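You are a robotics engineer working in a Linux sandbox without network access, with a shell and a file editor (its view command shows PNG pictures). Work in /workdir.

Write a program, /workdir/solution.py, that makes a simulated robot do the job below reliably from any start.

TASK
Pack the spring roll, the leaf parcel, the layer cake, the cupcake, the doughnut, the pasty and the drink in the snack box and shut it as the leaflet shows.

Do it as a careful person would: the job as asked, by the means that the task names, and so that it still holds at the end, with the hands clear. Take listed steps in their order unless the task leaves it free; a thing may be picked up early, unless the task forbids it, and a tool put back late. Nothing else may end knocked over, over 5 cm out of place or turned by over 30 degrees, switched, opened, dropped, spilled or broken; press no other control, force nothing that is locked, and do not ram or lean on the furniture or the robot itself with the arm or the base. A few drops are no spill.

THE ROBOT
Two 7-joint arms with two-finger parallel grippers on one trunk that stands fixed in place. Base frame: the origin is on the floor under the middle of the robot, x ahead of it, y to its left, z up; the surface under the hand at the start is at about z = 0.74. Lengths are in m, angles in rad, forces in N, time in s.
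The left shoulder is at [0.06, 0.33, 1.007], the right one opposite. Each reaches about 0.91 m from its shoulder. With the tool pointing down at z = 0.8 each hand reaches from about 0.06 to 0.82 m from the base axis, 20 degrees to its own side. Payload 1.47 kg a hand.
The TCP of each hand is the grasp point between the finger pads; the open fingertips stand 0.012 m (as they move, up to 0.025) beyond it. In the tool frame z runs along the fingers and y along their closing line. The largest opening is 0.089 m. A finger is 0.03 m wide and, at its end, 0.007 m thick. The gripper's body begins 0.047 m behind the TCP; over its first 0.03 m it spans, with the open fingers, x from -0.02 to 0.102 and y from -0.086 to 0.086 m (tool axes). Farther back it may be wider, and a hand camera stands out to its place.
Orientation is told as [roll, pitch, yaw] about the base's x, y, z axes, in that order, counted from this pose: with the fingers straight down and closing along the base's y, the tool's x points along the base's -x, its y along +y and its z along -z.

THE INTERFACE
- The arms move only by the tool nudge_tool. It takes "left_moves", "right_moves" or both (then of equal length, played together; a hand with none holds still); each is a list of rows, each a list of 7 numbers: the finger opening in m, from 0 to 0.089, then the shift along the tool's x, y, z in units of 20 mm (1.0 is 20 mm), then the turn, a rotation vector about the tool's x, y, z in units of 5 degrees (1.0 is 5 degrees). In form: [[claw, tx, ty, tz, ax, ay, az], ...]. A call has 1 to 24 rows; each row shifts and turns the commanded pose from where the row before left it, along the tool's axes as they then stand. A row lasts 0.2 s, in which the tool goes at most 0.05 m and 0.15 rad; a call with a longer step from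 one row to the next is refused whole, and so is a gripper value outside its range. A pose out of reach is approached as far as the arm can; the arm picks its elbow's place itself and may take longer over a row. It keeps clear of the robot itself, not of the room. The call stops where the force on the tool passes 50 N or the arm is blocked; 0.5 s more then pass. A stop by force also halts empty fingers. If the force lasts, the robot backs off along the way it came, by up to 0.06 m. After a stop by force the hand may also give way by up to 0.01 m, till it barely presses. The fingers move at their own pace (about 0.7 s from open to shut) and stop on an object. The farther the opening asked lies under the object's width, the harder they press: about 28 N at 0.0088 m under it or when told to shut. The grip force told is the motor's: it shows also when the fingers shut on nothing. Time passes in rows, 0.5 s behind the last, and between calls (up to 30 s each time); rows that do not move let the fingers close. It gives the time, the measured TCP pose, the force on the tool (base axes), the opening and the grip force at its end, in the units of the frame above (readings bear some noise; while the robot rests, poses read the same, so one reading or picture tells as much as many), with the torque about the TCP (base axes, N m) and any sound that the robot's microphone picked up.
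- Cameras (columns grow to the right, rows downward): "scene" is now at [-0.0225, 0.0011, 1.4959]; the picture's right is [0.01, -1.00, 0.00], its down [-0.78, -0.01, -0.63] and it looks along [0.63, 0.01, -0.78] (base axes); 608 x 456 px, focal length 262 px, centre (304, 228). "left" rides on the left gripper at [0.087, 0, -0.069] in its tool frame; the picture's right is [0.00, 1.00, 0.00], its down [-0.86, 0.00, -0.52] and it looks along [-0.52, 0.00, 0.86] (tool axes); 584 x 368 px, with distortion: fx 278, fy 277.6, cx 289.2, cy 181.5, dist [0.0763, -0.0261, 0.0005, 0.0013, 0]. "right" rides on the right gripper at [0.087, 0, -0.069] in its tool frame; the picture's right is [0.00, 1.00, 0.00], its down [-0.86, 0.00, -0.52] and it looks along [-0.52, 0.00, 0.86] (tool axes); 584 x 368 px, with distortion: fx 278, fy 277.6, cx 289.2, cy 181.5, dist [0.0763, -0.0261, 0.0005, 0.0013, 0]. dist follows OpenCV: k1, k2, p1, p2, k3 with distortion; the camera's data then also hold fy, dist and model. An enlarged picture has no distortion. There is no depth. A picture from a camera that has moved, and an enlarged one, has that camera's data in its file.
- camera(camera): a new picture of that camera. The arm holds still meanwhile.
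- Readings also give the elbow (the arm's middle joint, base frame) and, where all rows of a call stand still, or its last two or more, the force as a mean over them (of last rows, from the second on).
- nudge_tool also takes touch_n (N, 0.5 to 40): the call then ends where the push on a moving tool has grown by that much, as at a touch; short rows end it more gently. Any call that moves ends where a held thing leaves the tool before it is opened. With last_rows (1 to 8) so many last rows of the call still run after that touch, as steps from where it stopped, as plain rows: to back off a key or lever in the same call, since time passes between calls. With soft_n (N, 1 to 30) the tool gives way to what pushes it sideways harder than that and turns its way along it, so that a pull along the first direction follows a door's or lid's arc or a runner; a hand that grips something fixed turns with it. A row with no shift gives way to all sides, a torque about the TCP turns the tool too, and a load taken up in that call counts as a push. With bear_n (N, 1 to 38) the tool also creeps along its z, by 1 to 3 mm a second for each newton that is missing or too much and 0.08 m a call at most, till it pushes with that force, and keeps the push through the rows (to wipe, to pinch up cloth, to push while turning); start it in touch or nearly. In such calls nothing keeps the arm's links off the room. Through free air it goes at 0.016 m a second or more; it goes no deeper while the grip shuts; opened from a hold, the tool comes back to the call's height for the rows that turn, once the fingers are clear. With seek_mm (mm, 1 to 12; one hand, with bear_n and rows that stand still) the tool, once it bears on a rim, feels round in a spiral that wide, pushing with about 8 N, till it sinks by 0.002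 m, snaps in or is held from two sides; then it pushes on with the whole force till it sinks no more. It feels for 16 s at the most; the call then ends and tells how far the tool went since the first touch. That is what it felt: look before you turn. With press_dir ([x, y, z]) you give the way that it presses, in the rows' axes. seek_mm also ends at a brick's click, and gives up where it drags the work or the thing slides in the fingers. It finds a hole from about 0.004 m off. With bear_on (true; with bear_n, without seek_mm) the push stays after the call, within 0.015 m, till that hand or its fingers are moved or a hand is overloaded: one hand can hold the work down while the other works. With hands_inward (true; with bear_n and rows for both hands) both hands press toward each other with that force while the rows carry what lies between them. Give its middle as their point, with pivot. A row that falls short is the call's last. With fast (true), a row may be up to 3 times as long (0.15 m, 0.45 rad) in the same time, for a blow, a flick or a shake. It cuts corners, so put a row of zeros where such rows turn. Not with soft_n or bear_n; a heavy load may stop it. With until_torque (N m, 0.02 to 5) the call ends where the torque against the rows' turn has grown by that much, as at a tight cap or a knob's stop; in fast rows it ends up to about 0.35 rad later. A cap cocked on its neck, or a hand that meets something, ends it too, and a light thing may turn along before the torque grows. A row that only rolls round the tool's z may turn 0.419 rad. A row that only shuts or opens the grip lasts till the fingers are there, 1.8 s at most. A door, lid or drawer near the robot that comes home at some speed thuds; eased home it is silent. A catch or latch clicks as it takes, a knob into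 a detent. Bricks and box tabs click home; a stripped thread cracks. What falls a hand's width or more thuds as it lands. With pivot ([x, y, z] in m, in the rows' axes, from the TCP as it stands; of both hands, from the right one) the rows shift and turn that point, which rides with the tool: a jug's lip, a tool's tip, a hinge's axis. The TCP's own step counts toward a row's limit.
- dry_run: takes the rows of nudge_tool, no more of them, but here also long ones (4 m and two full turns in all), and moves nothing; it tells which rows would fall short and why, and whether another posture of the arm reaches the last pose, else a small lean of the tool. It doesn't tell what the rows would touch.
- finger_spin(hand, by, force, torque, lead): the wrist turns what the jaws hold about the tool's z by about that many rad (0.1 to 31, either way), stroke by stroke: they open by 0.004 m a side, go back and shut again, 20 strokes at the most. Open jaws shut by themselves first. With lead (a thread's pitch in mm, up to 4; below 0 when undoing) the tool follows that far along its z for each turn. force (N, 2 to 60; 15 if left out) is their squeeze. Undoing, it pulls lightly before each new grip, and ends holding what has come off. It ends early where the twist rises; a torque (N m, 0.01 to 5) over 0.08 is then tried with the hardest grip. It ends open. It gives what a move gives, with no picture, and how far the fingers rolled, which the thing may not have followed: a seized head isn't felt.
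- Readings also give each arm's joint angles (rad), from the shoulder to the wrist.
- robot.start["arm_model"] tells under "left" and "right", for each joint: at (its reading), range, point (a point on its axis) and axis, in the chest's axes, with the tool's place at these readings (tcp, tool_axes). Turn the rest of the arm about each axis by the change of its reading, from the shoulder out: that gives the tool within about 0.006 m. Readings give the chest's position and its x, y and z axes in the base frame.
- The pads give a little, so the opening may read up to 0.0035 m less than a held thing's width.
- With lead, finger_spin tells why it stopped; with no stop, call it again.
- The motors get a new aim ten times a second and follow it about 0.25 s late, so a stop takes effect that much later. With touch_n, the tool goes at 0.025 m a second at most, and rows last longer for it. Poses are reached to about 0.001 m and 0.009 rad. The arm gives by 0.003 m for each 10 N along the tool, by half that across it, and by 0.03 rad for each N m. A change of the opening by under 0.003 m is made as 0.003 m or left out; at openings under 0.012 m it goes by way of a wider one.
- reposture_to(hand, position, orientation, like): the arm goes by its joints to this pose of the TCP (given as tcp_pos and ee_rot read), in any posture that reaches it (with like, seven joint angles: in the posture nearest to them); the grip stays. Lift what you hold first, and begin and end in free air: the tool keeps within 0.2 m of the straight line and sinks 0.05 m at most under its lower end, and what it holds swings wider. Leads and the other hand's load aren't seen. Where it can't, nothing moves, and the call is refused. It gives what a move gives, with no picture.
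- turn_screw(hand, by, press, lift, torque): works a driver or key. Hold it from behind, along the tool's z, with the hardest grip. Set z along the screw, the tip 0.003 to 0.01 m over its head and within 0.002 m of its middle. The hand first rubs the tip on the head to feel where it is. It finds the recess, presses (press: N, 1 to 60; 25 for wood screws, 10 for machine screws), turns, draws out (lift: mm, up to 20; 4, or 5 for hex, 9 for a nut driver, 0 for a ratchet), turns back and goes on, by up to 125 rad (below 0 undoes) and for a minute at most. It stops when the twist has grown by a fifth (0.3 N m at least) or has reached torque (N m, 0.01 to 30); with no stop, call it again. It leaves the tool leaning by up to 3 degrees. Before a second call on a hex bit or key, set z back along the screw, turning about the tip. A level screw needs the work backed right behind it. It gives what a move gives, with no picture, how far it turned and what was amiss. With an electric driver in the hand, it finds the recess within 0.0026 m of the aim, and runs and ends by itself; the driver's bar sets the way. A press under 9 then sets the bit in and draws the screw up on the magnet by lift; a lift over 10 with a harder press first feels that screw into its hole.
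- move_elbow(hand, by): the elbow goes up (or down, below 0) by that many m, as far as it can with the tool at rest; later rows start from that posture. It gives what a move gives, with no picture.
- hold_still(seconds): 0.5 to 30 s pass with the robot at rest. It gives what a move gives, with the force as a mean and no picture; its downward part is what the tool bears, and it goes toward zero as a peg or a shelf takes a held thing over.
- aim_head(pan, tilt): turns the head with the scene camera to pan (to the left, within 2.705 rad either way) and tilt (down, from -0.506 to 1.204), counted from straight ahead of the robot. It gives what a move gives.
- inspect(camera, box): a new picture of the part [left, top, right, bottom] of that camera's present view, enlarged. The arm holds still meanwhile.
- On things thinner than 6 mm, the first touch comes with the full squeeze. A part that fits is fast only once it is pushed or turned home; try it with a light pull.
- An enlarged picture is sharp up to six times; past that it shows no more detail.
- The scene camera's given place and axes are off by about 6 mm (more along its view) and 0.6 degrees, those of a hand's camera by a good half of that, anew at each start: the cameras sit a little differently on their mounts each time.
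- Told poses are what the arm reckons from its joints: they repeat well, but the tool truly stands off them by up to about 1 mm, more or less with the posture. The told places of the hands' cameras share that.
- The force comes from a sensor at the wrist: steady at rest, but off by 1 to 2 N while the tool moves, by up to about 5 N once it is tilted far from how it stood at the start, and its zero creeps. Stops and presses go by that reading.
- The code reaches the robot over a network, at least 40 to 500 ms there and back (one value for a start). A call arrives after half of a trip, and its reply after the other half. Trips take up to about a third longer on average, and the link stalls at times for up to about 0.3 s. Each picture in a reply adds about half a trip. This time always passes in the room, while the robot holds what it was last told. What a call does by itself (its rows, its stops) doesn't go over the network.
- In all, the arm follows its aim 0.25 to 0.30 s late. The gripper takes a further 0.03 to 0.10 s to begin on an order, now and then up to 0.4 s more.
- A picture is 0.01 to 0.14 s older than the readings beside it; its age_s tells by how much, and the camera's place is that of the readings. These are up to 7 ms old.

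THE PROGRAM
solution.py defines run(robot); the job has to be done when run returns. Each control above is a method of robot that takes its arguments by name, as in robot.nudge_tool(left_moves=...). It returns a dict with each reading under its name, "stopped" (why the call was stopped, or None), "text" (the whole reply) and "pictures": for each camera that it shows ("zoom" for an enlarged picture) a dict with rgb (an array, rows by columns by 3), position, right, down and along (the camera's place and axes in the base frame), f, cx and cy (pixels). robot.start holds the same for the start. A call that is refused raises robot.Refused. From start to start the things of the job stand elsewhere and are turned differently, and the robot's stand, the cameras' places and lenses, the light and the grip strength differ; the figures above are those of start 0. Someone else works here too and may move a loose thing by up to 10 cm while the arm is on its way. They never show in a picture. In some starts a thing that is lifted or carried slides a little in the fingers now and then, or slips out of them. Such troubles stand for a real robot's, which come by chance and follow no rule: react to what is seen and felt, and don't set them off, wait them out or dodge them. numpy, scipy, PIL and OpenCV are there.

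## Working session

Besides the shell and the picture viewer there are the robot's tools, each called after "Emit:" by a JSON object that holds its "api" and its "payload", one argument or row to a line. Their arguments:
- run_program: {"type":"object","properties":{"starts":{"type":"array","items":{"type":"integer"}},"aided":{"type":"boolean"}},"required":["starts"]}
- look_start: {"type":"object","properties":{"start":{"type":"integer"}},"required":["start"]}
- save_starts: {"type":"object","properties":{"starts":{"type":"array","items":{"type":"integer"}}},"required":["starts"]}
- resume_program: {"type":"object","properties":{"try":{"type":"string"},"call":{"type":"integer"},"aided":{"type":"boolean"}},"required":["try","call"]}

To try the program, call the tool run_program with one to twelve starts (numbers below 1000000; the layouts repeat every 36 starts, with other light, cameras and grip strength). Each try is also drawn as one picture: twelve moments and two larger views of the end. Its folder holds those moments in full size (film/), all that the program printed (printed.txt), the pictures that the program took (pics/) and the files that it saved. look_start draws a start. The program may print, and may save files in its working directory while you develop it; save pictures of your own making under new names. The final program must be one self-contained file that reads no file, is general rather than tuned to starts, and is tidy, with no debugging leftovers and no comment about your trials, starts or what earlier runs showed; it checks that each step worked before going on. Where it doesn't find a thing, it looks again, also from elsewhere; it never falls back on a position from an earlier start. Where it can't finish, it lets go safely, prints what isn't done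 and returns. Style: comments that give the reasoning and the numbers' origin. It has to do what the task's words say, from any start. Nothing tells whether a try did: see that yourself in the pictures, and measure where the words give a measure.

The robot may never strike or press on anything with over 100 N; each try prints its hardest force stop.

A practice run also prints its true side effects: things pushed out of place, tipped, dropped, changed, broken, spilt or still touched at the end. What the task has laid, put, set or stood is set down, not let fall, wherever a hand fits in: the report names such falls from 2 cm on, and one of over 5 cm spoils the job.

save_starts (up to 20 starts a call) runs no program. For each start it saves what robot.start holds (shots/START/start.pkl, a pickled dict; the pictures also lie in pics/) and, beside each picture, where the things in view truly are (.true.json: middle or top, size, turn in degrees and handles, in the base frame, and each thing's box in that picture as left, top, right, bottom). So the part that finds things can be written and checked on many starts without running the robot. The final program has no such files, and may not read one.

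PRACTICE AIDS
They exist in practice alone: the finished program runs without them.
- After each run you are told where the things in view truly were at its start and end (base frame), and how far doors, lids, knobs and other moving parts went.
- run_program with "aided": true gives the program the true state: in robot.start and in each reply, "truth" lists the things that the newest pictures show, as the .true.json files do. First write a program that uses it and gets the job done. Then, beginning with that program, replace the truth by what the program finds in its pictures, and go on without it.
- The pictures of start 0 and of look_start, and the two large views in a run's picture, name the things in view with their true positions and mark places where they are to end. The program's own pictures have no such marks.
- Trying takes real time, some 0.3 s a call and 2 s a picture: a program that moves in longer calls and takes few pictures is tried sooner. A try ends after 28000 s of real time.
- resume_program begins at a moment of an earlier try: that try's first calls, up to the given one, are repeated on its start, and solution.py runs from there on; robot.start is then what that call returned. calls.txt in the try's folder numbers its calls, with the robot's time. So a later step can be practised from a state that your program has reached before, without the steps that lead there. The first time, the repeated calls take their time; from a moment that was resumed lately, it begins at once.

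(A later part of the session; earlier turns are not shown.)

```bash
cd /workdir/dev; cat p5_eyes_aided.py p6_pack.py
```

```text
FINGER_EDGES = outline(*both_sides(  # the open fingertips as the hand's camera sees them, in tool axes
    [(.016, .0514, 0), (.016, .0514, .012), (.016, .0464, .012)], [(.013, .0444, .012), (-.012, .0444, .012)],
    [(-.014, .0444, .009), (-.014, .0444, -.024)]), spacing=.0015)


class Eyes:
    def __init__(self, rig):
        self.rig = rig
        self.mount = {"scene": np.eye(4)}
        pictures = rig.now["pictures"]
        for hand in HANDS:
            view = View(pictures[hand])
            edges = apply(inverse(CAMERA), FINGER_EDGES.reshape(-1, 3)).reshape(-1, 2, 3)
            pose, score = fit_edges([view], edges, view.told, [.012, .012, .012, 0, 0, .001], .002, .0001)
            self.mount[hand] = inverse(pose) @ view.told
        c = TRUTH['snack box']['centre']
        self.scene = Scene(shift(c[0], c[1], TABLE))
        self.log = []
        self.take()

    def take(self):
        for n in FOODS:
            if n in TRUTH:
                t = TRUTH[n]; f = FOODS[n]
                yaw = t['yaw'] * DEG if f.length > f.width else heading(self.scene.foods.get(n, np.eye(4)))
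                self.scene.foods[n] = shift(*t['centre'][:2], TABLE) @ turn(z=yaw)
        t = TRUTH['snack box']
        self.scene.box = shift(*t['centre'][:2], TABLE) @ turn(z=wrap(t['yaw'] * DEG + np.pi / 2, np.pi))

    def look(self, camera):
        import sys
        tag = ' '.join([sys._getframe(i).f_code.co_name for i in (1, 2)] + [str(sys._getframe(i).f_locals.get(k, '')) for i, k in ((1, 'name'), (1, 'stage'))])
        reply = self.rig.call("camera", camera=camera)
        self.take()
        seen = [t['name'] for t in reply['truth']]
        self.log.append(dict(tag=tag, camera=camera, mount=self.mount[camera], truth=dict(TRUTH), seen=seen, aim=dict(self.rig.aim),
                             gap=dict(self.rig.gap), now={k: v for k, v in self.rig.now.items() if k not in ('pictures', 'truth', 'arm_model')}))
        pickle.dump(self.log, open('log.pkl', 'wb'))
        view = View(reply["pictures"][camera], self.mount[camera]); view.seen = seen
        return view

    def in_hand(self, hand, name, pose):
        seen = self.look(hand).seen
        self.log[-1]['grip'] = pose
        t = TRUTH[name]
        d = (inverse(self.rig.aim[hand]) @ np.r_[t['centre'], 1])[:3] - (inverse(pose) @ [0, 0, FOODS[name].height / 2, 1])[:3]
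        if np.abs(d).max() > .0025 or t['tilt'] > 3: print('   in hand', d.round(3), t['tilt'], self.rig.now[hand + '_finger_force'])
        if name not in seen: del self.scene.foods[name]; del TRUTH[name]; return None
        if np.abs(d).max() > .03: return None
        return pose @ shift(*-d * [1, 0, 1]) if np.abs(d).max() > .002 else pose

    def find_leaflet(self, view):
        pose, score = fit_edges([view], LEAFLET_EDGES, self.scene.bench @ shift(.19, -.33), [.09, .11, 0, 0, 0, .22], .012)
        print('leaflet', (inverse(self.scene.bench) @ pose)[:2, 3].round(3), round(heading(pose) / DEG, 1), round(score, 2))
        self.scene.leaflet = pose


# ---------------------------------------------------------------- the job

class Hands:
    """Moves that the packing and the shutting share."""

    def __init__(self, rig, eyes):
        self.rig, self.eyes, self.scene, self.plan = rig, eyes, eyes.scene, Planner(rig)

    def go(self, hand, ways, balls, slabs, costs=0.0, load=np.zeros((0, 4)), work=()):
        """Takes the hand to the first pose of the cheapest of the ways that it can follow; gives its number, or None.
        work: more slabs, which the ways themselves may touch."""
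        postures, strain = self.plan.postures(hand, ways, balls, slabs)
        costs = costs + strain + .1 * np.abs(postures - self.rig.joints(hand)).max(1)
        moving = np.r_[hand_balls(self.rig.gap[hand]), load]
        for best in np.argsort(costs)[:3]:
            if np.isfinite(costs[best]) and self.plan.travel(hand, postures[best], ways[best, 0], moving, [*slabs, *work]):
                return best
        return None

    def look_at(self, hand, point, far, yaws=range(0, 360, 30)):
        """A picture of the point from about so far off, with the box not in between; None if there's no such place."""
        choices = np.array(list(product(yaws, (0, -20, 15), (1, .8, 1.2))))
        poses = np.array([shift(*point) @ turn(z=yaw * DEG) @ turn(y=pitch * DEG) @ DOWN
                          @ shift(*-CAMERA[:3, 3] - share * far * CAMERA[:3, 2]) for yaw, pitch, share in choices])
        sight = point + np.linspace(.1, 1, 60)[:, None] * ((poses @ CAMERA)[:, None, :3, 3] - point)
        costs = np.where(clearance(self.scene.lid() + self.scene.tray(), sight, 0) > .008, 0, np.inf)
        costs += np.abs(choices[:, 1]) / 100 + np.abs(choices[:, 2] - 1)
        wide = hand_balls(self.rig.gap[hand]) + [0, 0, 0, .025]
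        if self.go(hand, poses[:, None], wide, self.scene.slabs(), costs) is not None:
            return self.eyes.look(hand)

    def make_way(self, hand):
        """Draws the other hand back to its own side, over the table's near edge."""
        other = HANDS[hand == "left"]
        x, y, _ = self.rig.pose(other)[:3, 3]
        if x < .36 and SIDE[other] * y > .31:
            return
        poses = np.array([shift(.33, SIDE[other] * y, 1.02) @ turn(z=yaw * DEG) @ DOWN
                          for y in (.36, .32) for yaw in range(0, 360, 45)])
        if self.go(other, poses[:, None], hand_balls(self.rig.gap[other]), self.scene.slabs()) is None:
            raise Stuck(f"the {other} arm finds no way back")

    def slide_box(self, place):
        """Pinches the top of a side wall (these are double, and stiff lengthwise) and slides the box to place."""
        rig, scene, gap = self.rig, self.scene, .035

        def way(hold):
            return [shift(z=.07) @ scene.box @ hold] + [blend(scene.box, place, s) @ hold for s in (0, .5, 1)]

        holds = np.array([shift(-.025, side * .103, RIM - .02) @ turn(y=pitch * DEG) @ DOWN @ shift(z=-tip_depth(0))
                          for side in (1, -1) for pitch in (0, -10)])
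        ways, balls, slabs = np.array([way(hold) for hold in holds]), hand_balls(gap), scene.room() + scene.food_slabs()
        across = {hand: .3 * (holds[:, 1, 3] * SIDE[hand] < 0) for hand in HANDS}
        hand = min(HANDS, key=lambda h: (self.plan.postures(h, ways, balls, slabs)[1] + across[h]).min())
        self.make_way(hand)
        rig.fingers(**{hand: gap})
        best = self.go(hand, ways, balls, slabs, across[hand], work=scene.tray() + scene.lid())
        if best is None:
            raise Stuck("no hand gets to the box's side")
        before = scene.box
        self.eyes.look(hand)
        if apart(before, scene.box) > .02:
            return
        over, at, _, there = way(holds[best])
        rig.glide(hand, over)
        if rig.glide(hand, at, .02):
            rig.fingers(**{hand: 0})
            print('  wall', rig.now[hand + '_width'])  #D
            if .003 < rig.now[hand + "_width"] < .012:  # the wall reads 0.007
                rig.glide(hand, there, .01)
                scene.move_box(rig.aim[hand] @ inverse(holds[best]))
            rig.fingers(**{hand: gap})
        rig.glide(hand, shift(z=.07) @ rig.aim[hand])
        self.eyes.look(hand)


Grip = namedtuple("Grip", "pose yaw width cost")


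def grips(food):
    """Ways to hold a food: the tool's pose in its axes, the width between the fingers, and how ill it suits."""
    if food.length == food.width:
        choices = [(yaw, 0, 0, food.width) for yaw in range(0, 360, 15)]
    else:  # across it, in its middle or a little short of that, or with a sideways lean; else by its ends
        choices = [(yaw, roll, short, food.width) for yaw in (0, 180)
                   for roll, short in ((0, 0), (0, .009), (-10, 0), (10, 0), (-18, 0), (18, 0))]
        choices += [(yaw, 0, 0, food.length) for yaw in (90, 270)]
    for (yaw, roll, short, width), pitch in product(choices, (0, -10, 10, -20, 20, -30, 30, -40, 40, -52, 52)):
        T = turn(z=yaw * DEG) @ shift(-short) @ turn(y=pitch * DEG) @ turn(x=roll * DEG) @ DOWN
        # The pads' middle line goes through the food's middle, and their lowest corner is at the height of tips.
        tips = (.003 if roll else food.tips) + .016 * abs(np.sin(pitch * DEG)) + (width / 2 + .012) * abs(T[2, 1])
        pads = (tips + food.height) / 2
        T[:3, 3] += [0, 0, pads] + T[:3, 2] * ((tips - pads) / T[2, 2] - tip_depth(width))
        yield Grip(T, yaw * DEG, width,
                   abs(pitch) / 50 + (abs(pitch) > 45) + (roll / 12) ** 2 + 20 * short + 2 * (width > food.width))


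Option = namedtuple("Option", "cost hand grip straight")  # straight: it can go into the box as it is held
SLACK = .022    # the fingers' opening beyond the food's width on the way down
LOOSE = .008    # and on letting go
HOVER = .095    # how high over its place a food travels: the rim and a finger's width


def holding(grip):
    """The hand both as it holds and as it lets go."""
    return np.r_[hand_balls(grip.width), hand_balls(min(grip.width + LOOSE, .089))]


def pick_way(tool):
    return [tool @ shift(z=-.08), tool @ shift(z=-.035), tool, shift(z=.03) @ tool]


def put_way(tool):
    return [shift(z=HOVER) @ tool, shift(z=HOVER / 2) @ tool, tool]


class Packer(Hands):

    # -- looking round

    def survey(self):
        bench = self.scene.bench
        view = self.look_at("right", apply(bench, [(.17, -.27, .03)])[0], .45, yaws=(0, 20, -20))
        if view:
            self.eyes.find_leaflet(view)
        self.look_at("left", apply(bench, [(.12, .18, 0)])[0], .4)
        self.eyes.look("scene")
        self.search(*FOODS)

    def search(self, *names):
        """Looks from more and more places until these foods are found: behind the box, in it, and round it."""
        places = [self.scene.box @ shift(*place) for place in ((.2, .06), (.2, -.1), (-.01, 0))]
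        places += [self.scene.bench @ shift(u, v) for u in (-.18, .05, .25) for v in (-.25, 0, .25)]
        for place in [None] + places:
            if all(name in self.scene.foods for name in names):
                return
            if place is None:
                for hand in HANDS:
                    self.make_way(hand)
                self.eyes.look("scene")
                continue
            for hand in sorted(HANDS, key=lambda h: -SIDE[h] * place[1, 3]):
                self.make_way(hand)
                if self.look_at(hand, place[:3, 3] + [0, 0, .02], .3):
                    break

    # -- choosing

    @staticmethod
    def spot(scene, name):
        """The free place nearest to the food's own where an upright hand can set it down in the box."""
        food = FOODS[name]
        grip = next(grips(food))
        offsets = sorted(product(np.arange(-12, 13) * .003, repeat=2), key=np.linalg.norm)
        places = np.array([scene.box @ shift(*np.add(food.spots[0], offset), FLOOR) for offset in offsets])
        hand, load = holding(grip), food_balls(food, np.eye(4))
        room = np.minimum(clearance(scene.slabs(name), apply(places @ grip.pose, hand[:, :3]), hand[:, 3]),
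                          clearance(scene.tray() + scene.food_slabs(name), apply(places, load[:, :3]), load[:, 3]))
        return places[np.argmax(np.minimum(room, .003))]

    def options(self, scene, name, among=None):
        """All ways to take the food, the best first."""
        slabs, spot, found = scene.slabs(name), self.spot(scene, name), []
        among = among or list(product(HANDS, grips(FOODS[name])))
        for hand, width in sorted({(hand, grip.width) for hand, grip in among}):
            some = [grip for h, grip in among if (h, grip.width) == (hand, width)]
            ways = np.array([pick_way(scene.foods[name] @ grip.pose) for grip in some])
            picks = self.plan.postures(hand, ways, hand_balls(min(width + SLACK, .089)), slabs, .005)
            some = [(q, cost + grip.cost, grip) for q, cost, grip in zip(*picks, some) if np.isfinite(cost)]
            if some:
                ways = np.array([put_way(spot @ turn(z=-grip.yaw) @ grip.pose) for *_, grip in some])
                for (q, cost, grip), end, put in zip(some, *self.plan.postures(hand, ways, holding(some[0][2]), slabs)):
                    straight = np.isfinite(put) and grip.cost < .4
                    found.append(Option(cost + (.05 * np.abs(end - q).max() if straight else 1.3), hand, grip, straight))
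        return sorted(found, key=lambda option: option.cost)

    def room_for(self, name, worst, least):
        """Where the lid keeps the hand off a food: a place for the box, at least so far off, that costs less than worst,
        the slabs that the box sweeps on its way, and the foods in that way."""
        scene = self.scene
        boxless = scene.with_box(shift(z=-1) @ scene.box)
        among = [(option.hand, option.grip) for option in self.options(boxless, name)[:40]]
        loose = {other: food_balls(FOODS[other], pose) for other, pose in scene.foods.items() if scene.in_box(other) is None}
        places = []
        for du, dv in product(np.arange(0, -.21, -.04), np.arange(-.12, .13, .04)):
            place = scene.bench @ shift(du, dv)
            swept = [slab(blend(scene.box, place, s), (-BACK, -.106, 0), (BACK, .106, RIM)) for s in np.linspace(0, 1, 9)]
            blocking = [other for other, b in loose.items()
                        if clearance(swept[1:], b[:, :3], b[:, 3]) < min(.012, clearance(swept[:1], b[:, :3], b[:, 3]))]
            wing = apply(place, [(BACK, -.16, RIM + .06), (BACK, -.16, RIM + .12)])
            # Nearer than 0.39, or in front of a shoulder, the wrist can't stand as the packing needs it.
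            if place[0, 3] > .39 and abs(place[1, 3]) < .19 and apart(place, scene.box) > least \
                    and name not in blocking and clearance(scene.room(), wing, 0) > .02:
                places.append((.7 + 4 * apart(place, scene.box) + 1.2 * len(blocking), place, swept, blocking))
        best = None
        for cost, place, swept, blocking in sorted(places, key=lambda p: p[0]):
            if among and cost + .7 < worst:
                options = self.options(scene.with_box(place), name, among)
                if options and cost + options[0].cost < worst and all(self.options(scene, other) for other in blocking):
                    worst, best = cost + options[0].cost, (place, swept, blocking)
        return best

    # -- doing

    def reach(self, name, options):
        """Takes an open hand over the food by one of the best options; gives that, or None."""
        for option in options[:1] + options[2:9:3]:
            gap = min(option.grip.width + SLACK, .089)
            self.make_way(option.hand)
            self.rig.fingers(**{option.hand: gap})
            way = np.array([pick_way(self.scene.foods[name] @ option.grip.pose)])
            if self.go(option.hand, way, hand_balls(gap), self.scene.slabs(name), work=self.scene.food_slabs()) is not None:
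                return option
        return None

    def squeeze(self, hand, name, width):
        """Closes in the least steps that the fingers take, as a fast closing dents, until they press with 0.55 N:
        in free air they read 0.3 N at most."""
        for more in (0, .0009, .0018, .003, .005, .007):
            gap = width - FOODS[name].squeeze - more
            for opening in np.arange(gap, width - more + .0032, .0032)[::-1]:
                self.rig.fingers(**{hand: opening})
            forces = [self.rig.now[hand + "_finger_force"]]
            while len(forces) < 4 and forces[0] < .9:
                forces.append(self.rig.call("hold_still", seconds=.5)[hand + "_finger_force"])
            if more or np.mean(forces) > 4: print('   gap %.1f w %.1f' % (gap * 1000, self.rig.now[hand + '_width'] * 1000), forces)  #D
            if np.mean(forces) > .55:
                return True
        return False

    def pick(self, name, hand, grip):
        """From over the food, goes down in two steps with a look before each and after them, as it may be moved
        meanwhile; then lifts it. Tells whether the hand holds it."""
        rig, scene = self.rig, self.scene
        gap, top = rig.gap[hand], rig.aim[hand]
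        for stage, leeway in enumerate((.025, .012, .007)):
            before = scene.foods[name]
            if name not in self.eyes.look(hand).seen or apart(before, scene.foods[name]) > leeway:
                print('   moved at stage', stage)  #D
                break
            way = np.array(pick_way(scene.foods[name] @ grip.pose))
            if stage < 2 and not self.plan.open_to(hand, way, hand_balls(gap), scene.slabs(name)):
                print('   blocked at stage', stage)  #D
                break
            if stage == 0:
                top = way[0]
                rig.glide(hand, top)
                rig.glide(hand, way[1], .02)
            elif stage == 1:
                if not rig.glide(hand, way[2], touch_n=4):
                    break
            elif self.squeeze(hand, name, grip.width):
                rig.glide(hand, shift(z=.03) @ rig.aim[hand], .015)
                if self.eyes.in_hand(hand, name, grip.pose) is not None:
                    return True
                print('   lost on lifting')  #D
        rig.fingers(**{hand: gap})
        rig.glide(hand, top)
        self.eyes.look(hand)
        return False

    def put(self, name, hand, grip, places, costs=0.0):
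        """Carries the food to the best of places(), and sets it down there."""
        rig, scene = self.rig, self.scene
        load, pose = food_balls(FOODS[name], inverse(grip.pose)), grip.pose
        for _ in range(3):
            ways = np.array([put_way(place @ pose) for place in places()])
            best = self.go(hand, ways, holding(grip), scene.slabs(name), costs, load)
            box = scene.box
            pose = self.eyes.in_hand(hand, name, pose)
            if pose is None:
                print('   lost on the way')  #D
                return
            if best is not None and apart(box, scene.box) < .02:
                break
        else:
            raise Stuck(f"there's no way to a place for the {name}")
        place = places()[best]
        tool = place @ pose
        rig.glide(hand, shift(z=HOVER) @ tool)
        rig.glide(hand, shift(z=.012) @ tool, .02)
        rig.glide(hand, shift(z=-.002) @ tool, .003, touch_n=2)
        rig.fingers(**{hand: min(grip.width + LOOSE, .089)})
        scene.foods[name] = place
        rig.glide(hand, shift(z=HOVER) @ tool)
        self.eyes.look(hand)

    def set_aside(self, name, hand, grip, keep_free=()):
        """Sets the food down on the open table, where an upright hand can take it."""
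        scene = self.scene
        spots = np.array([shift(x, y, TABLE) for x in np.arange(.32, .63, .05) for y in np.arange(-.35, .36, .05)])
        slabs = scene.slabs(name)[1:] + list(keep_free)
        room = clearance(slabs, spots[:, None, :3, 3] + [[0, 0, .03], [0, 0, .12]], np.array([.04, .07]))
        room[(inverse(scene.bench) @ spots)[:, 0, 3] < -.29] = 0  # the table's edge is 0.365 from where the box stood
        room[np.abs((inverse(scene.box) @ spots)[:, :2, 3]).max(1) < .11] = 0
        costs = np.linalg.norm(spots[:, :2, 3] - [.42, .1 * SIDE[hand]], axis=1) * 3 + .02 / np.clip(room, 1e-4, .06)
        some = np.argsort(costs)[:10]
        turns = [turn(z=yaw * DEG) for yaw in range(0, 360, 30)]
        self.put(name, hand, grip, lambda: [spots[i] @ T for i in some for T in turns], np.repeat(costs[some], len(turns)))

    def push_ways(self, name, goal):
        """The opening, the tool's ways (over it, behind it, at the goal, backed off) and their costs for a push over
        the box's floor. The edges of two fingers keep a round food on course, and set a long one square."""
        box, food, start = self.scene.box, FOODS[name], self.scene.in_box(name)
        course = np.arctan2(*np.subtract(goal, start[:2, 3])[::-1])
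        yaw, gap = course - wrap(course, 90 * DEG) * 2 / 3, .026
        first = last = np.sqrt(food.width ** 2 - gap ** 2) / 2  # from the food's middle back to the fingers
        # The hand leans toward the robot to stay off the lid.
        choices = [(about, share * lean, lean, 0) for about, share, lean in product((0, 180), (0, 1), (0, 7, 12, 17, 28, 32))]
        if food.length > food.width:
            yaw, gap = course - wrap(course, 90 * DEG), .016
            skew = heading(start) - yaw
            first = (food.length * abs(np.cos(skew)) + food.width * abs(np.sin(skew))) / 2
            last = (food.length if abs(np.cos(skew)) > .7 else food.width) / 2
            if abs(np.sin(yaw)) > .7:  # in the box's front the hand only fits with a finger's back ahead, rolled off the wall
                choices += [(about, 0, 0, roll) for about in (90, 270) for roll in (6, 12)]
        ahead, balls = np.array([np.cos(yaw), np.sin(yaw)]), hand_balls(gap)

        def tool(place, behind, about, lean, roll=0):
            T = shift(*place - (behind + (gap / 2 + .0115 if about % 180 else .016)) * ahead) @ turn(y=-lean * DEG) \
                @ turn(x=roll * DEG * ahead[1]) @ turn(z=yaw + about * DEG) @ DOWN @ shift(z=-tip_depth(gap))
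            return box @ shift(z=FLOOR + .006 - (apply(T, balls[:, :3])[:, 2] - balls[:, 3]).min()) @ T

        ways = [[shift(z=HOVER) @ tool(start[:2, 3], first, about, early), tool(start[:2, 3], first + .006, about, early),
                 tool(goal, last, about, lean, roll), tool(goal, last + .005, about, lean, roll)]
                for about, early, lean, roll in choices]
        return gap, np.array(ways), np.array(choices)[:, 2] / 100

    def push(self, name, goal):
        rig, scene = self.rig, self.scene
        gap, ways, costs = self.push_ways(name, goal)
        balls, slabs = hand_balls(gap), scene.slabs(name)
        totals = {hand: (self.plan.postures(hand, ways, balls, slabs)[1] + costs).min()
                  + .5 * (apart(rig.pose(hand), ways[0, 0]) > .15) for hand in HANDS}
        hand = min(totals, key=totals.get)
        if not np.isfinite(totals[hand]):
            print('  no push', sorted(clearance(slabs, apply(ways, balls[:, :3]), balls[:, 3]).round(3).tolist(), key=min)[-1])  #D
            return False
        self.make_way(hand)
        rig.fingers(**{hand: gap})
        best = self.go(hand, ways, balls, slabs, costs)
        if best is None:
            return False
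        _, behind, there, off = ways[best]
        if rig.glide(hand, behind, .02) and rig.glide(hand, there, .007):
            start = scene.in_box(name)
            scene.foods[name] = scene.box @ shift(*goal - start[:2, 3]) @ start
            rig.glide(hand, off)
        rig.glide(hand, shift(z=HOVER) @ rig.aim[hand])
        self.eyes.look(hand)
        return True

    def stow(self, name):
        """Pushes a food that lies in the box to its own place."""
        tell(self, name, 'set')  #D
        for goal in FOODS[name].spots[1:]:
            for _ in range(2):
                pose = self.scene.in_box(name)
                if pose is None or np.linalg.norm(pose[:2, 3] - goal) < .008 or not self.push(name, goal):
                    break
                tell(self, name, 'pushed')  #D

    def pack(self, name):
        scene, cramped = self.scene, False
        for _ in range(12):
            self.search(name)
            if name not in scene.foods:
                raise Stuck(f"the {name} can't be found")
            if scene.in_box(name) is not None:
                return self.stow(name)
            options = [] if cramped else self.options(scene, name)
            cost = options[0].cost if options else 9
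            room = self.room_for(name, cost, .06 if cramped else .02) if cost > 2.8 else None
            taken, keep_free, cramped = name, (), False
            if room:
                place, keep_free, blocking = room
                print(name, 'room', (inverse(scene.bench) @ place)[:2, 3].round(2), blocking)  #D
                if not blocking:
                    self.slide_box(place)
                    continue
                taken, options = blocking[0], self.options(scene, blocking[0])
            option = self.reach(taken, options)
            if option is None:
                print('   no route')  #D
                cramped = True
                continue
            _, hand, grip, straight = option
            print(taken, hand, '%.1f %.1f' % (option.cost, grip.cost), straight)  #D
            if self.pick(taken, hand, grip):
                if straight and taken == name:
                    self.put(name, hand, grip, lambda: [self.spot(scene, name) @ turn(z=-grip.yaw)])
                else:
                    self.set_aside(taken, hand, grip, keep_free)
        raise Stuck(f"the {name} didn't get into the box")
```

```bash
cd /workdir/dev; cat p7_shut.py e7.py e11.py dbg.py util.py
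```

```text
WINGS_IN = 94 * DEG   # a little past square, so that they pass inside the side walls
LID_HALF = 40 * DEG   # the wings are caught behind the walls here, and the fingers that hold them are still clear
LID_REST = 45 * DEG   # where the lid rests on the lower finger while the flap is folded
FLAP_IN = 126 * DEG   # from 102 degrees on, the flap's tip swings inside the front wall; the box yields 10 or more
FORK = .08            # the opening that holds the lid and a wing loosely
LEVER, SLANT = .045, 30 * DEG


def wing_pinch(box, lid, fold, side, back=0.0):
    """Holds a wing's top corner from above; the lean keeps the hands apart when both wings are folded."""
    return wing_frame(box, lid, fold, side) @ shift(0, side * .047, .133) @ turn(x=-side * 12 * DEG) \
        @ turn(z=side * 90 * DEG) @ DOWN @ shift(z=-back)


def lid_fork(box, side, slant, back=0.0):
    """Reaches in from the side, with one finger under the wing's long edge and the other over the lid."""
    return lid_frame(box, LID_REST) @ shift(FORK / 2 - .0625, side * CREASE, .108) @ turn(x=side * (90 * DEG + slant)) \
        @ turn(z=side * 90 * DEG) @ shift(z=.011 - tip_depth(FORK) - back)


def flap_vee(box, lid, fold, about, lift=0.0):
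    """A row with one fingertip on the flap's back. From a right angle on, the other one lies on the lid."""
    gap = LEVER * np.sin(max(fold, 90 * DEG)) / np.cos(SLANT)
    T = lid_frame(box, lid) @ turn(y=SLANT)
    T[:3, 3] = apply(flap_frame(box, lid, fold), [(.001 + lift, 0, LEVER)])[0]
    return T @ shift(gap / 2) @ turn(z=about) @ DOWN @ shift(z=-tip_depth(gap)), gap


def lid_press(box, lid, lean, gap, about):
    """A row with the rear fingertip where flap_vee leaves it on the lid."""
    T = box @ turn(y=-lean)
    T[:3, 3] = apply(lid_frame(box, lid), [(.001, 0, LID - .047)])[0]
    return T @ shift(-gap / 2) @ turn(z=about) @ DOWN @ shift(z=-tip_depth(gap)), gap


class Shutter(Hands):
    def fold_wings(self):
        rig, scene = self.rig, self.scene
        box = scene.box
        steps = [(0, fold) for fold in np.linspace(0, WINGS_IN, 20)] + [(lid, WINGS_IN) for lid in np.linspace(0, LID_HALF, 21)]
        rig.fingers(left=.03, right=.03)
        for hand in HANDS:
            way = [wing_pinch(box, 0, 0, SIDE[hand], .06)] + [wing_pinch(box, *step, SIDE[hand]) for step in steps[::4]]
            if self.go(hand, np.array([way]), hand_balls(0), scene.room(), work=scene.slabs()) is None:
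                raise Stuck(f"the {hand} hand doesn't get to its wing")
        rig.play({hand: rig.line(rig.aim[hand], wing_pinch(box, 0, 0, SIDE[hand]), .03, .015) for hand in HANDS})
        rig.fingers(left=0, right=0)
        print('pinch', [rig.now[h + '_width'] for h in HANDS])
        rig.play({hand: [(wing_pinch(box, *step, SIDE[hand]), 0) for step in steps] for hand in HANDS})
        scene.folds = LID_HALF, WINGS_IN, 0
        angs(rig, 'wings')

    def let_go_wing(self, hand):
        self.rig.fingers(**{hand: .03})
        self.rig.glide(hand, wing_pinch(self.scene.box, LID_HALF, WINGS_IN - 2 * DEG, SIDE[hand], .06))

    def tuck_flap(self, holder):
        rig, scene = self.rig, self.scene
        box, folder = scene.box, HANDS[holder == "left"]
        self.let_go_wing(holder)
        ways = np.array([[lid_fork(box, SIDE[holder], slant * DEG, back) for back in (.06, 0)] for slant in (0, 15, 30)])
        rig.fingers(**{holder: FORK})
        best = self.go(holder, ways, hand_balls(FORK), scene.room(), work=scene.slabs())
        if best is None:
            raise Stuck("no fork")
        fork = ways[best]
        print('fork', best)
        rig.glide(holder, fork[1], step=.015)
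        angs(rig, 'fork', ('scene', holder))
        self.let_go_wing(folder)
        angs(rig, 'handed over', (holder,))

        def rows(about):
            lids = np.linspace(LID_REST, 72 * DEG, 18)
            gap = flap_vee(box, 0, FLAP_IN, about)[1]
            return ([flap_vee(box, LID_HALF, 0, about, lift) for lift in (.06, .04, .02, .01)]
                    + [flap_vee(box, LID_REST, fold, about) for fold in np.linspace(0, FLAP_IN, 24)],
                    [flap_vee(box, lid, FLAP_IN, about) for lid in lids]
                    + [lid_press(box, lids[-1], lean, gap, about) for lean in np.linspace(lids[-1] - SLANT, 0, 8)],
                    [lid_press(box, lids[-1], 0, wider, about) for wider in np.linspace(gap, .065, 4)]
                    + [lid_press(box, lid, 0, .065, about) for lid in np.linspace(lids[-1], 90 * DEG, 12)])

        choices = [rows(about * DEG) for about in (90, -90)]
        ways = np.array([[T for T, _ in sum(choice, [])[::3]] for choice in choices])
        rig.fingers(**{folder: choices[0][0][0][1]})
        best = self.go(folder, ways, hand_balls(.05), scene.room(), work=scene.slabs())
        if best is None:
            raise Stuck("no vee")
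        print('vee', best)
        fold, lower, press = choices[best]
        for part in (fold[:16], fold[16:21], fold[21:]):
            rig.play({folder: part})
            angs(rig, 'fold', (holder,))
        rig.glide(holder, fork[0])
        angs(rig, 'fork out', (holder,))
        for part in (lower[:9], lower[9:18], lower[18:], press[:4], press[4:]):
            rig.play({folder: part})
            angs(rig, 'lower', (holder,))
        rig.glide(folder, shift(z=.08) @ rig.aim[folder])
        angs(rig, 'free', (holder, 'scene'))
        scene.folds = 90 * DEG, 90 * DEG, 90 * DEG

def run(robot):
    rig=Rig(robot); eyes=Eyes(rig); P=Packer(rig,eyes)
    P.survey()
    pickle.dump((P.scene.box,P.scene.leaflet,P.scene.foods),open('scene.pkl','wb'))
    try:
        for n in FOODS: P.pack(n)
    except Stuck as e: print('STUCK',e)
    for h in HANDS: P.make_way(h)

def resumed(robot):
    rig=Rig(robot); rig.call('camera',camera='scene')
    eyes=Eyes.__new__(Eyes); eyes.rig=rig; eyes.scene=Scene(shift(.555,-.04,TABLE)); eyes.take(); eyes.log=[]; eyes.mount={k:np.eye(4) for k in HANDS+('scene',)}
    eyes.scene.leaflet=np.array([[0.9856, -0.1688, 0.0, 0.7071], [0.1688, 0.9856, 0.0, -0.3895], [0.0, 0.0, 1.0, 0.74], [0.0, 0.0, 0.0, 1.0]])
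    return rig,eyes
def run(robot):
    rig,eyes=resumed(robot); S=Shutter(rig,eyes)
    S.fold_wings(); S.tuck_flap('left')
    rig.call('hold_still',seconds=10); angs(rig,'end')


import pickle
AM={'left': {'at': [1.38963, -0.52674, -0.99065, 2.23559, -0.45867, 1.25, -2.51851], 'range': [[-3.05433, 3.05433], [-2.02458, 2.05949], [-3.05433, 3.05433], [-0.05236, 3.15905], [-3.05433, 3.05433], [-1.65806, 3.10669], [-3.05433, 3.05433]], 'point': [[0.06, 0.33, 0.0], [0.06, 0.33, 0.0], [0.0335, 0.4749, 0.2533], [0.0811, 0.4583, 0.2678], [0.383, 0.2839, 0.2253], [0.383, 0.2839, 0.2253], [0.4446, 0.2396, 0.1282]], 'axis': [[0.0, 0.0, -1.0], [0.9836, 0.1802, 0.0], [0.0906, -0.4944, -0.8645], [0.4088, 0.81, -0.4204], [-0.7706, 0.5532, 0.3165], [0.5831, 0.8124, -0.0004], [0.0012, -0.0004, 1.0]], 'slides': [False, False, False, False, False, False, False], 'tcp': [0.4444, 0.2397, -0.0216], 'tool_axes': [[-1.0, -0.0006, 0.0012], [-0.0006, 1.0, 0.0004], [-0.0012, 0.0004, -1.0]]}, 'right': {'at': [1.49802, -0.4016, -0.89448, 2.03104, -0.31643, 1.37706, -2.43578], 'range': [[-3.05433, 3.05433], [-2.02458, 2.05949], [-3.05433, 3.05433], [-0.05236, 3.15905], [-3.05433, 3.05433], [-1.65806, 3.10669], [-3.05433, 3.05433]], 'point': [[0.06, -0.33, 0.0], [0.06, -0.33, 0.0], [0.0517, -0.4442, 0.2697], [0.0947, -0.4171, 0.2825], [0.3768, -0.2081, 0.29], [0.3768, -0.2081, 0.29], [0.4349, -0.1586, 0.1932]], 'axis': [[0.0, 0.0, 1.0], [-0.9974, 0.0727, 0.0], [-0.0284, -0.3899, 0.9204], [-0.5721, 0.7614, 0.3049], [0.747, 0.6372, -0.1895], [-0.6491, 0.7607, -0.0007], [0.0028, 0.0015, -1.0]], 'slides': [False, False, False, False, False, False, False], 'tcp': [0.4353, -0.1583, 0.0434], 'tool_axes': [[-1.0, -0.0005, -0.0028], [-0.0005, 1.0, 0.0015], [0.0028, 0.0015, -1.0]]}}
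TRUTH={}
_call=Rig.call
def _dbg_call(self,name,**a):
    try: r=_call(self,name,**a)
    except self.robot.Refused as e:
        print('   !! refused',name,str(e)[:200]); raise
    for t in r.get('truth') or []: TRUTH[t['name']]=t
    for l in r['text'].split('\n'):
        if any(k in l for k in('leant','stopped','sound','heard','short','reach')) and 'as much as was asked' not in l and not('left the tool' in l and 'row 1' in l): print('   !! t=%.0f'%r.get('t',-1),l[:l.find(';')][:110])
    return r
Rig.call=_dbg_call
_init=Rig.__init__
def _dbg_init(self,robot):
    if 'arm_model' not in robot.start: robot.start['arm_model']=AM
    for t in robot.start.get('truth') or []: TRUTH[t['name']]=t
    _init(self,robot)
Rig.__init__=_dbg_init
def angs(rig,tag,cams=('scene',)):
    for k in list(TRUTH):
        if 'now' in TRUTH[k]: del TRUTH[k]
    for c in cams: rig.call('camera',camera=c)
    g=lambda n:TRUTH.get('snack box '+n,{}).get('now')
    b=TRUTH.get('snack box',{})
    f=TRUTH.get('snack box tuck flap')
    if f: tag+=' [lid %.1f]'%np.degrees(np.arccos(min(1,(f['pivot'][2]-.811)/.145)))
    print(tag,'lid',g('lid'),'flap',g('tuck flap'),'LW',g('left lid wing'),'RW',g('right lid wing'),'box',b.get('centre'),b.get('yaw'),b.get('tilt'),'F',rig.now['left_force'],rig.now['right_force'])

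def inhand(rig,hand,name,grip):
    t=TRUTH.get(name)
    if not t: return
    d=((inverse(rig.aim[hand]) @ np.r_[t['centre'], 1])[:3] - (inverse(grip.pose) @ [0, 0, FOODS[name].height / 2, 1])[:3])
    if np.abs(d).max()>.002 or t['tilt']>2: print('  in hand', d.round(4), t['tilt'], rig.now[hand + '_finger_force'])

def tell(self, name, tag):
    if name not in self.scene.foods: print('  ',tag,'not seen'); return
    P = inverse(self.scene.box) @ self.scene.foods[name]
    B = inverse(self.scene.bench) @ self.scene.box
    t=TRUTH.get(name); b=TRUTH.get('snack box'); x=''
    if t and b:
        TB=shift(*b['centre'][:2],TABLE)@turn(z=b['yaw']*DEG+np.pi/2); e=(inverse(TB)@np.r_[t['centre'],1])[:2]-P[:2,3]; eb=(TB-self.scene.box)[:2,3]
        if np.abs(e).max()>.002: x+=' true+%s'%(e*1000).round()
        if np.abs(eb).max()>.002: x+=' box+%s'%(eb*1000).round()
        if t['tilt']>3: x+=' TILT %s'%t['tilt']
    f=FOODS[name]
    print('  ', tag, (P[:2, 3]*1000).round().astype(int), round(wrap(heading(P),np.pi) / DEG) if f.length>f.width else '', x, 't%d'%self.rig.now['t'],end='' if tag=='set' and len(f.spots)>1 else '\n')
import json,pickle,sys,time,glob,os
from PIL import Image
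exec(open('/workdir/dev/p0_core.py').read()); exec(open('/workdir/dev/p2_see.py').read()); exec(open('/workdir/dev/p3_things.py').read())
np.set_printoptions(precision=4,suppress=True,linewidth=170)
def loadpic(f):
    p=json.load(open(f[:-4]+'.json')); p['rgb']=np.array(Image.open(f).convert('RGB')); return p
def truth_of(s):
    th={}
    for c in ['scene','left','right']:
        for t in json.load(open(f'/workdir/shots/{s}/pics/000_{c}.true.json'))['things']: th[t['name']]=t
    return th
def draw(im,view,pieces,pose,col,z=1):
    e=view.project(apply(pose,pieces.reshape(-1,3))).reshape(-1,2,2)
    for a,b in e:
        if np.abs(np.r_[a,b]).max()<3000: cv2.line(im,tuple((((a+.5)*z-.5)*16).astype(int)),tuple(((((a+b)/2+.5)*z-.5)*16).astype(int)),col,1,cv2.LINE_AA,4)
def sheet(ims,cols,out='/workdir/pics/a.png'):
    h=max(i.shape[0] for i in ims); w=max(i.shape[1] for i in ims); S=np.zeros((h*((len(ims)+cols-1)//cols),w*cols,3),np.uint8)
    for k,i in enumerate(ims): S[k//cols*h:k//cols*h+i.shape[0],k%cols*w:k%cols*w+i.shape[1]]=i
    Image.fromarray(S).save(out)
```

```bash
cd /workdir/dev; cat fake.py t11.py all.sh; cat /workdir/shots/0/pics/000_scene.true.json | head -80; ls /workdir/runs
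```

```text
from util import *
import io,contextlib
for f in ('p1_rig','p4_plan','dbg','p6_pack'): exec(open('/workdir/dev/'+f+'.py').read())
class Fake:
    class Refused(Exception): pass
    def __init__(s,n):
        s.start=pickle.load(open(f'/workdir/shots/{n}/start.pkl','rb')); st=s.start; s.t=0; s.calls=0
        s.arm={h:Arm(st['arm_model'][h],np.array(st['chest position']),SIDE[h]) for h in HANDS}
        s.q={h:np.array(st[h+'_joint angles']) for h in HANDS}; s.gap={h:.089 for h in HANDS}; s.aim={h:s.arm[h].tool(s.q[h]) for h in HANDS}
        st.update(s.reply())
    def reply(s,text=''):
        s.calls+=1; r=dict(stopped=None,text=text,t=s.t)
        for h in HANDS:
            T=s.arm[h].tool(s.q[h]); r.update({h+'_tcp_pos':T[:3,3],h+'_ee_rot':Rotation.from_matrix((T@DOWN)[:3,:3]).as_euler('xyz'),h+'_joint angles':s.q[h],h+'_width':s.gap[h] or .007,h+'_finger_force':2.,h+'_force':[0,0,0]})
        return r
    def nudge_tool(s,left_moves=None,right_moves=None,**k):
        text=''
        for h,rows in(('left',left_moves),('right',right_moves)):
            for r in rows or ():
                s.aim[h]=s.aim[h]@shift(*np.array(r[1:4])*.02)@turn(*np.array(r[4:])*5*DEG); s.gap[h]=r[0]
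                s.q[h],ok=s.arm[h].follow(s.q[h],s.aim[h],6); s.t+=.2
                if not ok or (np.minimum(s.q[h]-s.arm[h].low,s.arm[h].high-s.q[h])<0).any(): text='out of reach'
        s.t+=1; return s.reply(text)
    def reposture_to(s,hand,position,orientation,like):
        s.q[hand]=np.array(like); s.aim[hand]=s.arm[hand].tool(s.q[hand]); s.t+=3; return s.reply()
    def hold_still(s,seconds): return s.reply()
class FakeEyes:
    def __init__(s,scene): s.scene=scene
    def look(s,*a): s.seen=list(FOODS); return s
    def in_hand(s,h,n,p): return p
    def find_leaflet(s,v): pass
def layout(n,seed=0):
    rng=np.random.default_rng(n+100*seed); th=truth_of(n); b=th['snack box']['centre']; sc=Scene(shift(b[0],b[1],TABLE))
    LF=pickle.load(open('/workdir/dev/leaflets.pkl','rb')); sc.leaflet=sc.box@LF[n]
    for nme in FOODS:
        if nme in th: sc.foods[nme]=shift(*th[nme]['centre'][:2],TABLE)@turn(z=th[nme]['yaw']*DEG)
    for nme,f in FOODS.items():
        while nme not in sc.foods:
            P=sc.box@shift(rng.uniform(.11,.28),rng.uniform(-.18,.14))@turn(z=rng.uniform(0,6.3)); B=food_balls(f,P)
            if clearance(sc.slabs()[1:],B[:,:3],B[:,3])>.022 and np.hypot(P[0,3]-.06,abs(P[1,3])-.33)<.85: sc.foods[nme]=P
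    return sc
def trial(n,seed=0,show=False):
    R=Fake(n); rig=Rig(R); sc=layout(n,seed); P=Packer(rig,FakeEyes(sc)); out=io.StringIO(); t0=time.time(); res='ok'
    pos={k:(inverse(sc.box)@v)[:2,3].round(2).tolist() for k,v in sc.foods.items()}
    with contextlib.redirect_stdout(out):
        try:
            for name in FOODS: P.pack(name)
        except Stuck as e: res='STUCK %s %s'%(e,pos[name])
    o=out.getvalue()
    if show: print(pos); print(o)
    print(n,res,'t %.0f calls %d cpu %.0f'%(R.t,R.calls,time.time()-t0),'room',o.count(' room '),'staged',o.count('False'),'nopush',o.count('no push'),'!!',o.count('!!')+o.count('no route')+o.count('blocked'),flush=True)
    return P
if __name__=='__main__':
    a=sys.argv[1:]; 
    for n in eval(a[0]): trial(n,int(a[1]) if len(a)>1 else 0,len(a)>2)
from fake import *
exec(open('p7_shut.py').read())
angs=lambda *a:None
for hold in HANDS:
  for x in(.48,.52,.555,.58,.605):
    row=[]
    for y in(-.14,-.1,-.05,0,.06):
        R=Fake(13); rig=Rig(R); sc=layout(13); sc.foods={}; sc.bench=sc.box=shift(x,y,TABLE); sc.leaflet=sc.box@shift(.152,-.33)@turn(z=.17); S=Shutter(rig,FakeEyes(sc)); out=io.StringIO()
        with contextlib.redirect_stdout(out):
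            try:
                for h in HANDS: S.make_way(h)
                S.fold_wings(); S.tuck_flap(hold); r='ok'
            except Stuck as e: r=str(e)[:16]
        o=out.getvalue(); row.append(r+' '+' '.join(l for l in o.split('\n') if l[:3] in('for','vee'))+' !!'*o.count('!!'))
    print(hold,x,' | '.join(row),flush=True)
#!/bin/bash
cd /workdir/dev; (python3 fake.py "range(0,36,2)" $1 > /tmp/a.txt 2>&1 &  python3 fake.py "range(1,36,2)" $1 > /tmp/b.txt 2>&1; wait); sort -n /tmp/a.txt /tmp/b.txt > /tmp/c.txt; grep -v " ok .*nopush 0 !! 0" /tmp/c.txt | cut -c1-150; awk '/ ok /{n++;t+=$4;r+=$10;s+=$12;c+=$8}END{print n" ok; mean t",t/n,"cpu",c/n,"room",r/n,"staged",s/n}' /tmp/c.txt
{"time_s": 0.0, "things": [{"name": "snack box inside", "top": [0.559, 0.01, 0.742], "size": [0.172, 0.121], "yaw": -90.0}, {"name": "leaf parcel", "centre": [0.616, -0.289, 0.752], "size": [0.07, 0.03, 0.025], "yaw": 133.0, "tilt": 0, "foot_top_z": [0.74, 0.765], "box": [376, 213, 393, 229]}, {"name": "layer cake", "centre": [0.405, 0.012, 0.752], "size": [0.056, 0.03, 0.024], "yaw": -6.0, "tilt": 0, "foot_top_z": [0.74, 0.764], "box": [297, 261, 308, 280]}, {"name": "cupcake", "centre": [0.68, 0.166, 0.759], "size": [0.048, 0.048, 0.038], "yaw": 106.0, "tilt": 0, "foot_top_z": [0.74, 0.778], "box": [257, 200, 270, 213]}, {"name": "doughnut", "centre": [0.412, 0.246, 0.751], "size": [0.054, 0.054, 0.021], "yaw": 123.0, "tilt": 0, "foot_top_z": [0.74, 0.761], "box": [221, 260, 239, 276]}, {"name": "pasty", "centre": [0.771, 0.176, 0.75], "size": [0.072, 0.032, 0.021], "yaw": -172.0, "tilt": 0, "foot_top_z": [0.74, 0.761]}, {"name": "drink", "centre": [0.583, 0.369, 0.76], "size": [0.055, 0.055, 0.04], "yaw": -113.0, "tilt": 0, "foot_top_z": [0.74, 0.78], "box": [195, 216, 212, 233]},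 {"name": "snack box", "centre": [0.555, 0.01, 0.741], "size": [0.211, 0.147, 0.002], "yaw": -90.0, "tilt": 0, "foot_top_z": [0.74, 0.742], "box": [275, 220, 332, 253]}, {"name": "snack box left lid wing", "centre": [0.629, 0.135, 0.886], "handles": [[0.629, 0.161, 0.902]], "moves": "turns", "axis": [0.0, 0.0, 1.0], "pivot": [0.629, 0.107, 0.883], "now": 0.0, "shut_open": [90.0, 0.0], "box": [254, 176, 276, 206]}, {"name": "snack box left wall top", "centre": [0.555, 0.114, 0.811], "moves": "turns", "axis": [1.0, 0.0, 0.0], "pivot": [0.555, 0.116, 0.811], "now": 90.0, "shut_open": [90.0, 0.0], "box": [271, 207, 276, 239]}, {"name": "snack box left front ear", "centre": [0.515, 0.114, 0.774], "handles": [[0.543, 0.114, 0.771]], "moves": "turns", "axis": [0.0, 0.0, -1.0], "pivot": [0.481, 0.113, 0.776], "now": 89.6, "shut_open": [90.0, 0.0]}, {"name": "snack box tuck flap", "centre": [0.629, 0.01, 0.988], "handles": [[0.629, 0.01, 1.012]], "moves": "turns", "axis": [0.0, -1.0, 0.0], "pivot": [0.629, 0.01, 0.956], "now": 0.0, "shut_open": [90.0, 0.0], "box": [273, 157, 327, 175]}, {"name": "snack box left outer wall", "centre": [0.555, 0.116, 0.776], "moves": "turns", "axis": [1.0, 0.0, 0.0], "pivot": [0.555, 0.116, 0.741], "now": 89.6, "shut_open": [90.0, 0.0]}, {"name": "snack box left inner wall", "centre": [0.555, 0.111, 0.776], "handles": [[0.555, 0.111, 0.75]], "moves": "turns", "axis": [1.0, 0.0, 0.0], "pivot": [0.555, 0.111, 0.811], "now": 90.0, "shut_open": [90.0, 0.0], "box": [272, 209, 277, 240]}, {"name": "snack box right wall top", "centre": [0.555, -0.094, 0.811], "moves": "turns", "axis": [-1.0, 0.0, 0.0], "pivot": [0.555, -0.096, 0.811], "now": 90.0, "shut_open": [90.0, 0.0], "box": [332, 207, 336, 240]}, {"name": "snack box right lid wing", "centre": [0.629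, -0.115, 0.886], "handles": [[0.629, -0.142, 0.902]], "moves": "turns", "axis": [0.0, 0.0, -1.0], "pivot": [0.629, -0.088, 0.883], "now": 0.0, "shut_open": [90.0, 0.0]}]}003_start0
004_start0
005_start0
006_start0
007_start0
008_start0
009_start13
010_start3
011_start13
012_start13
013_start13
014_start13
015_start13
016_start0
016_start1
017_start13
018_start13
019_start13
020_start13
021_start1
021_start13
022_start1
023_start1
024_start13
025_start13
026_start13
027_start13
028_start13
029_start13
```

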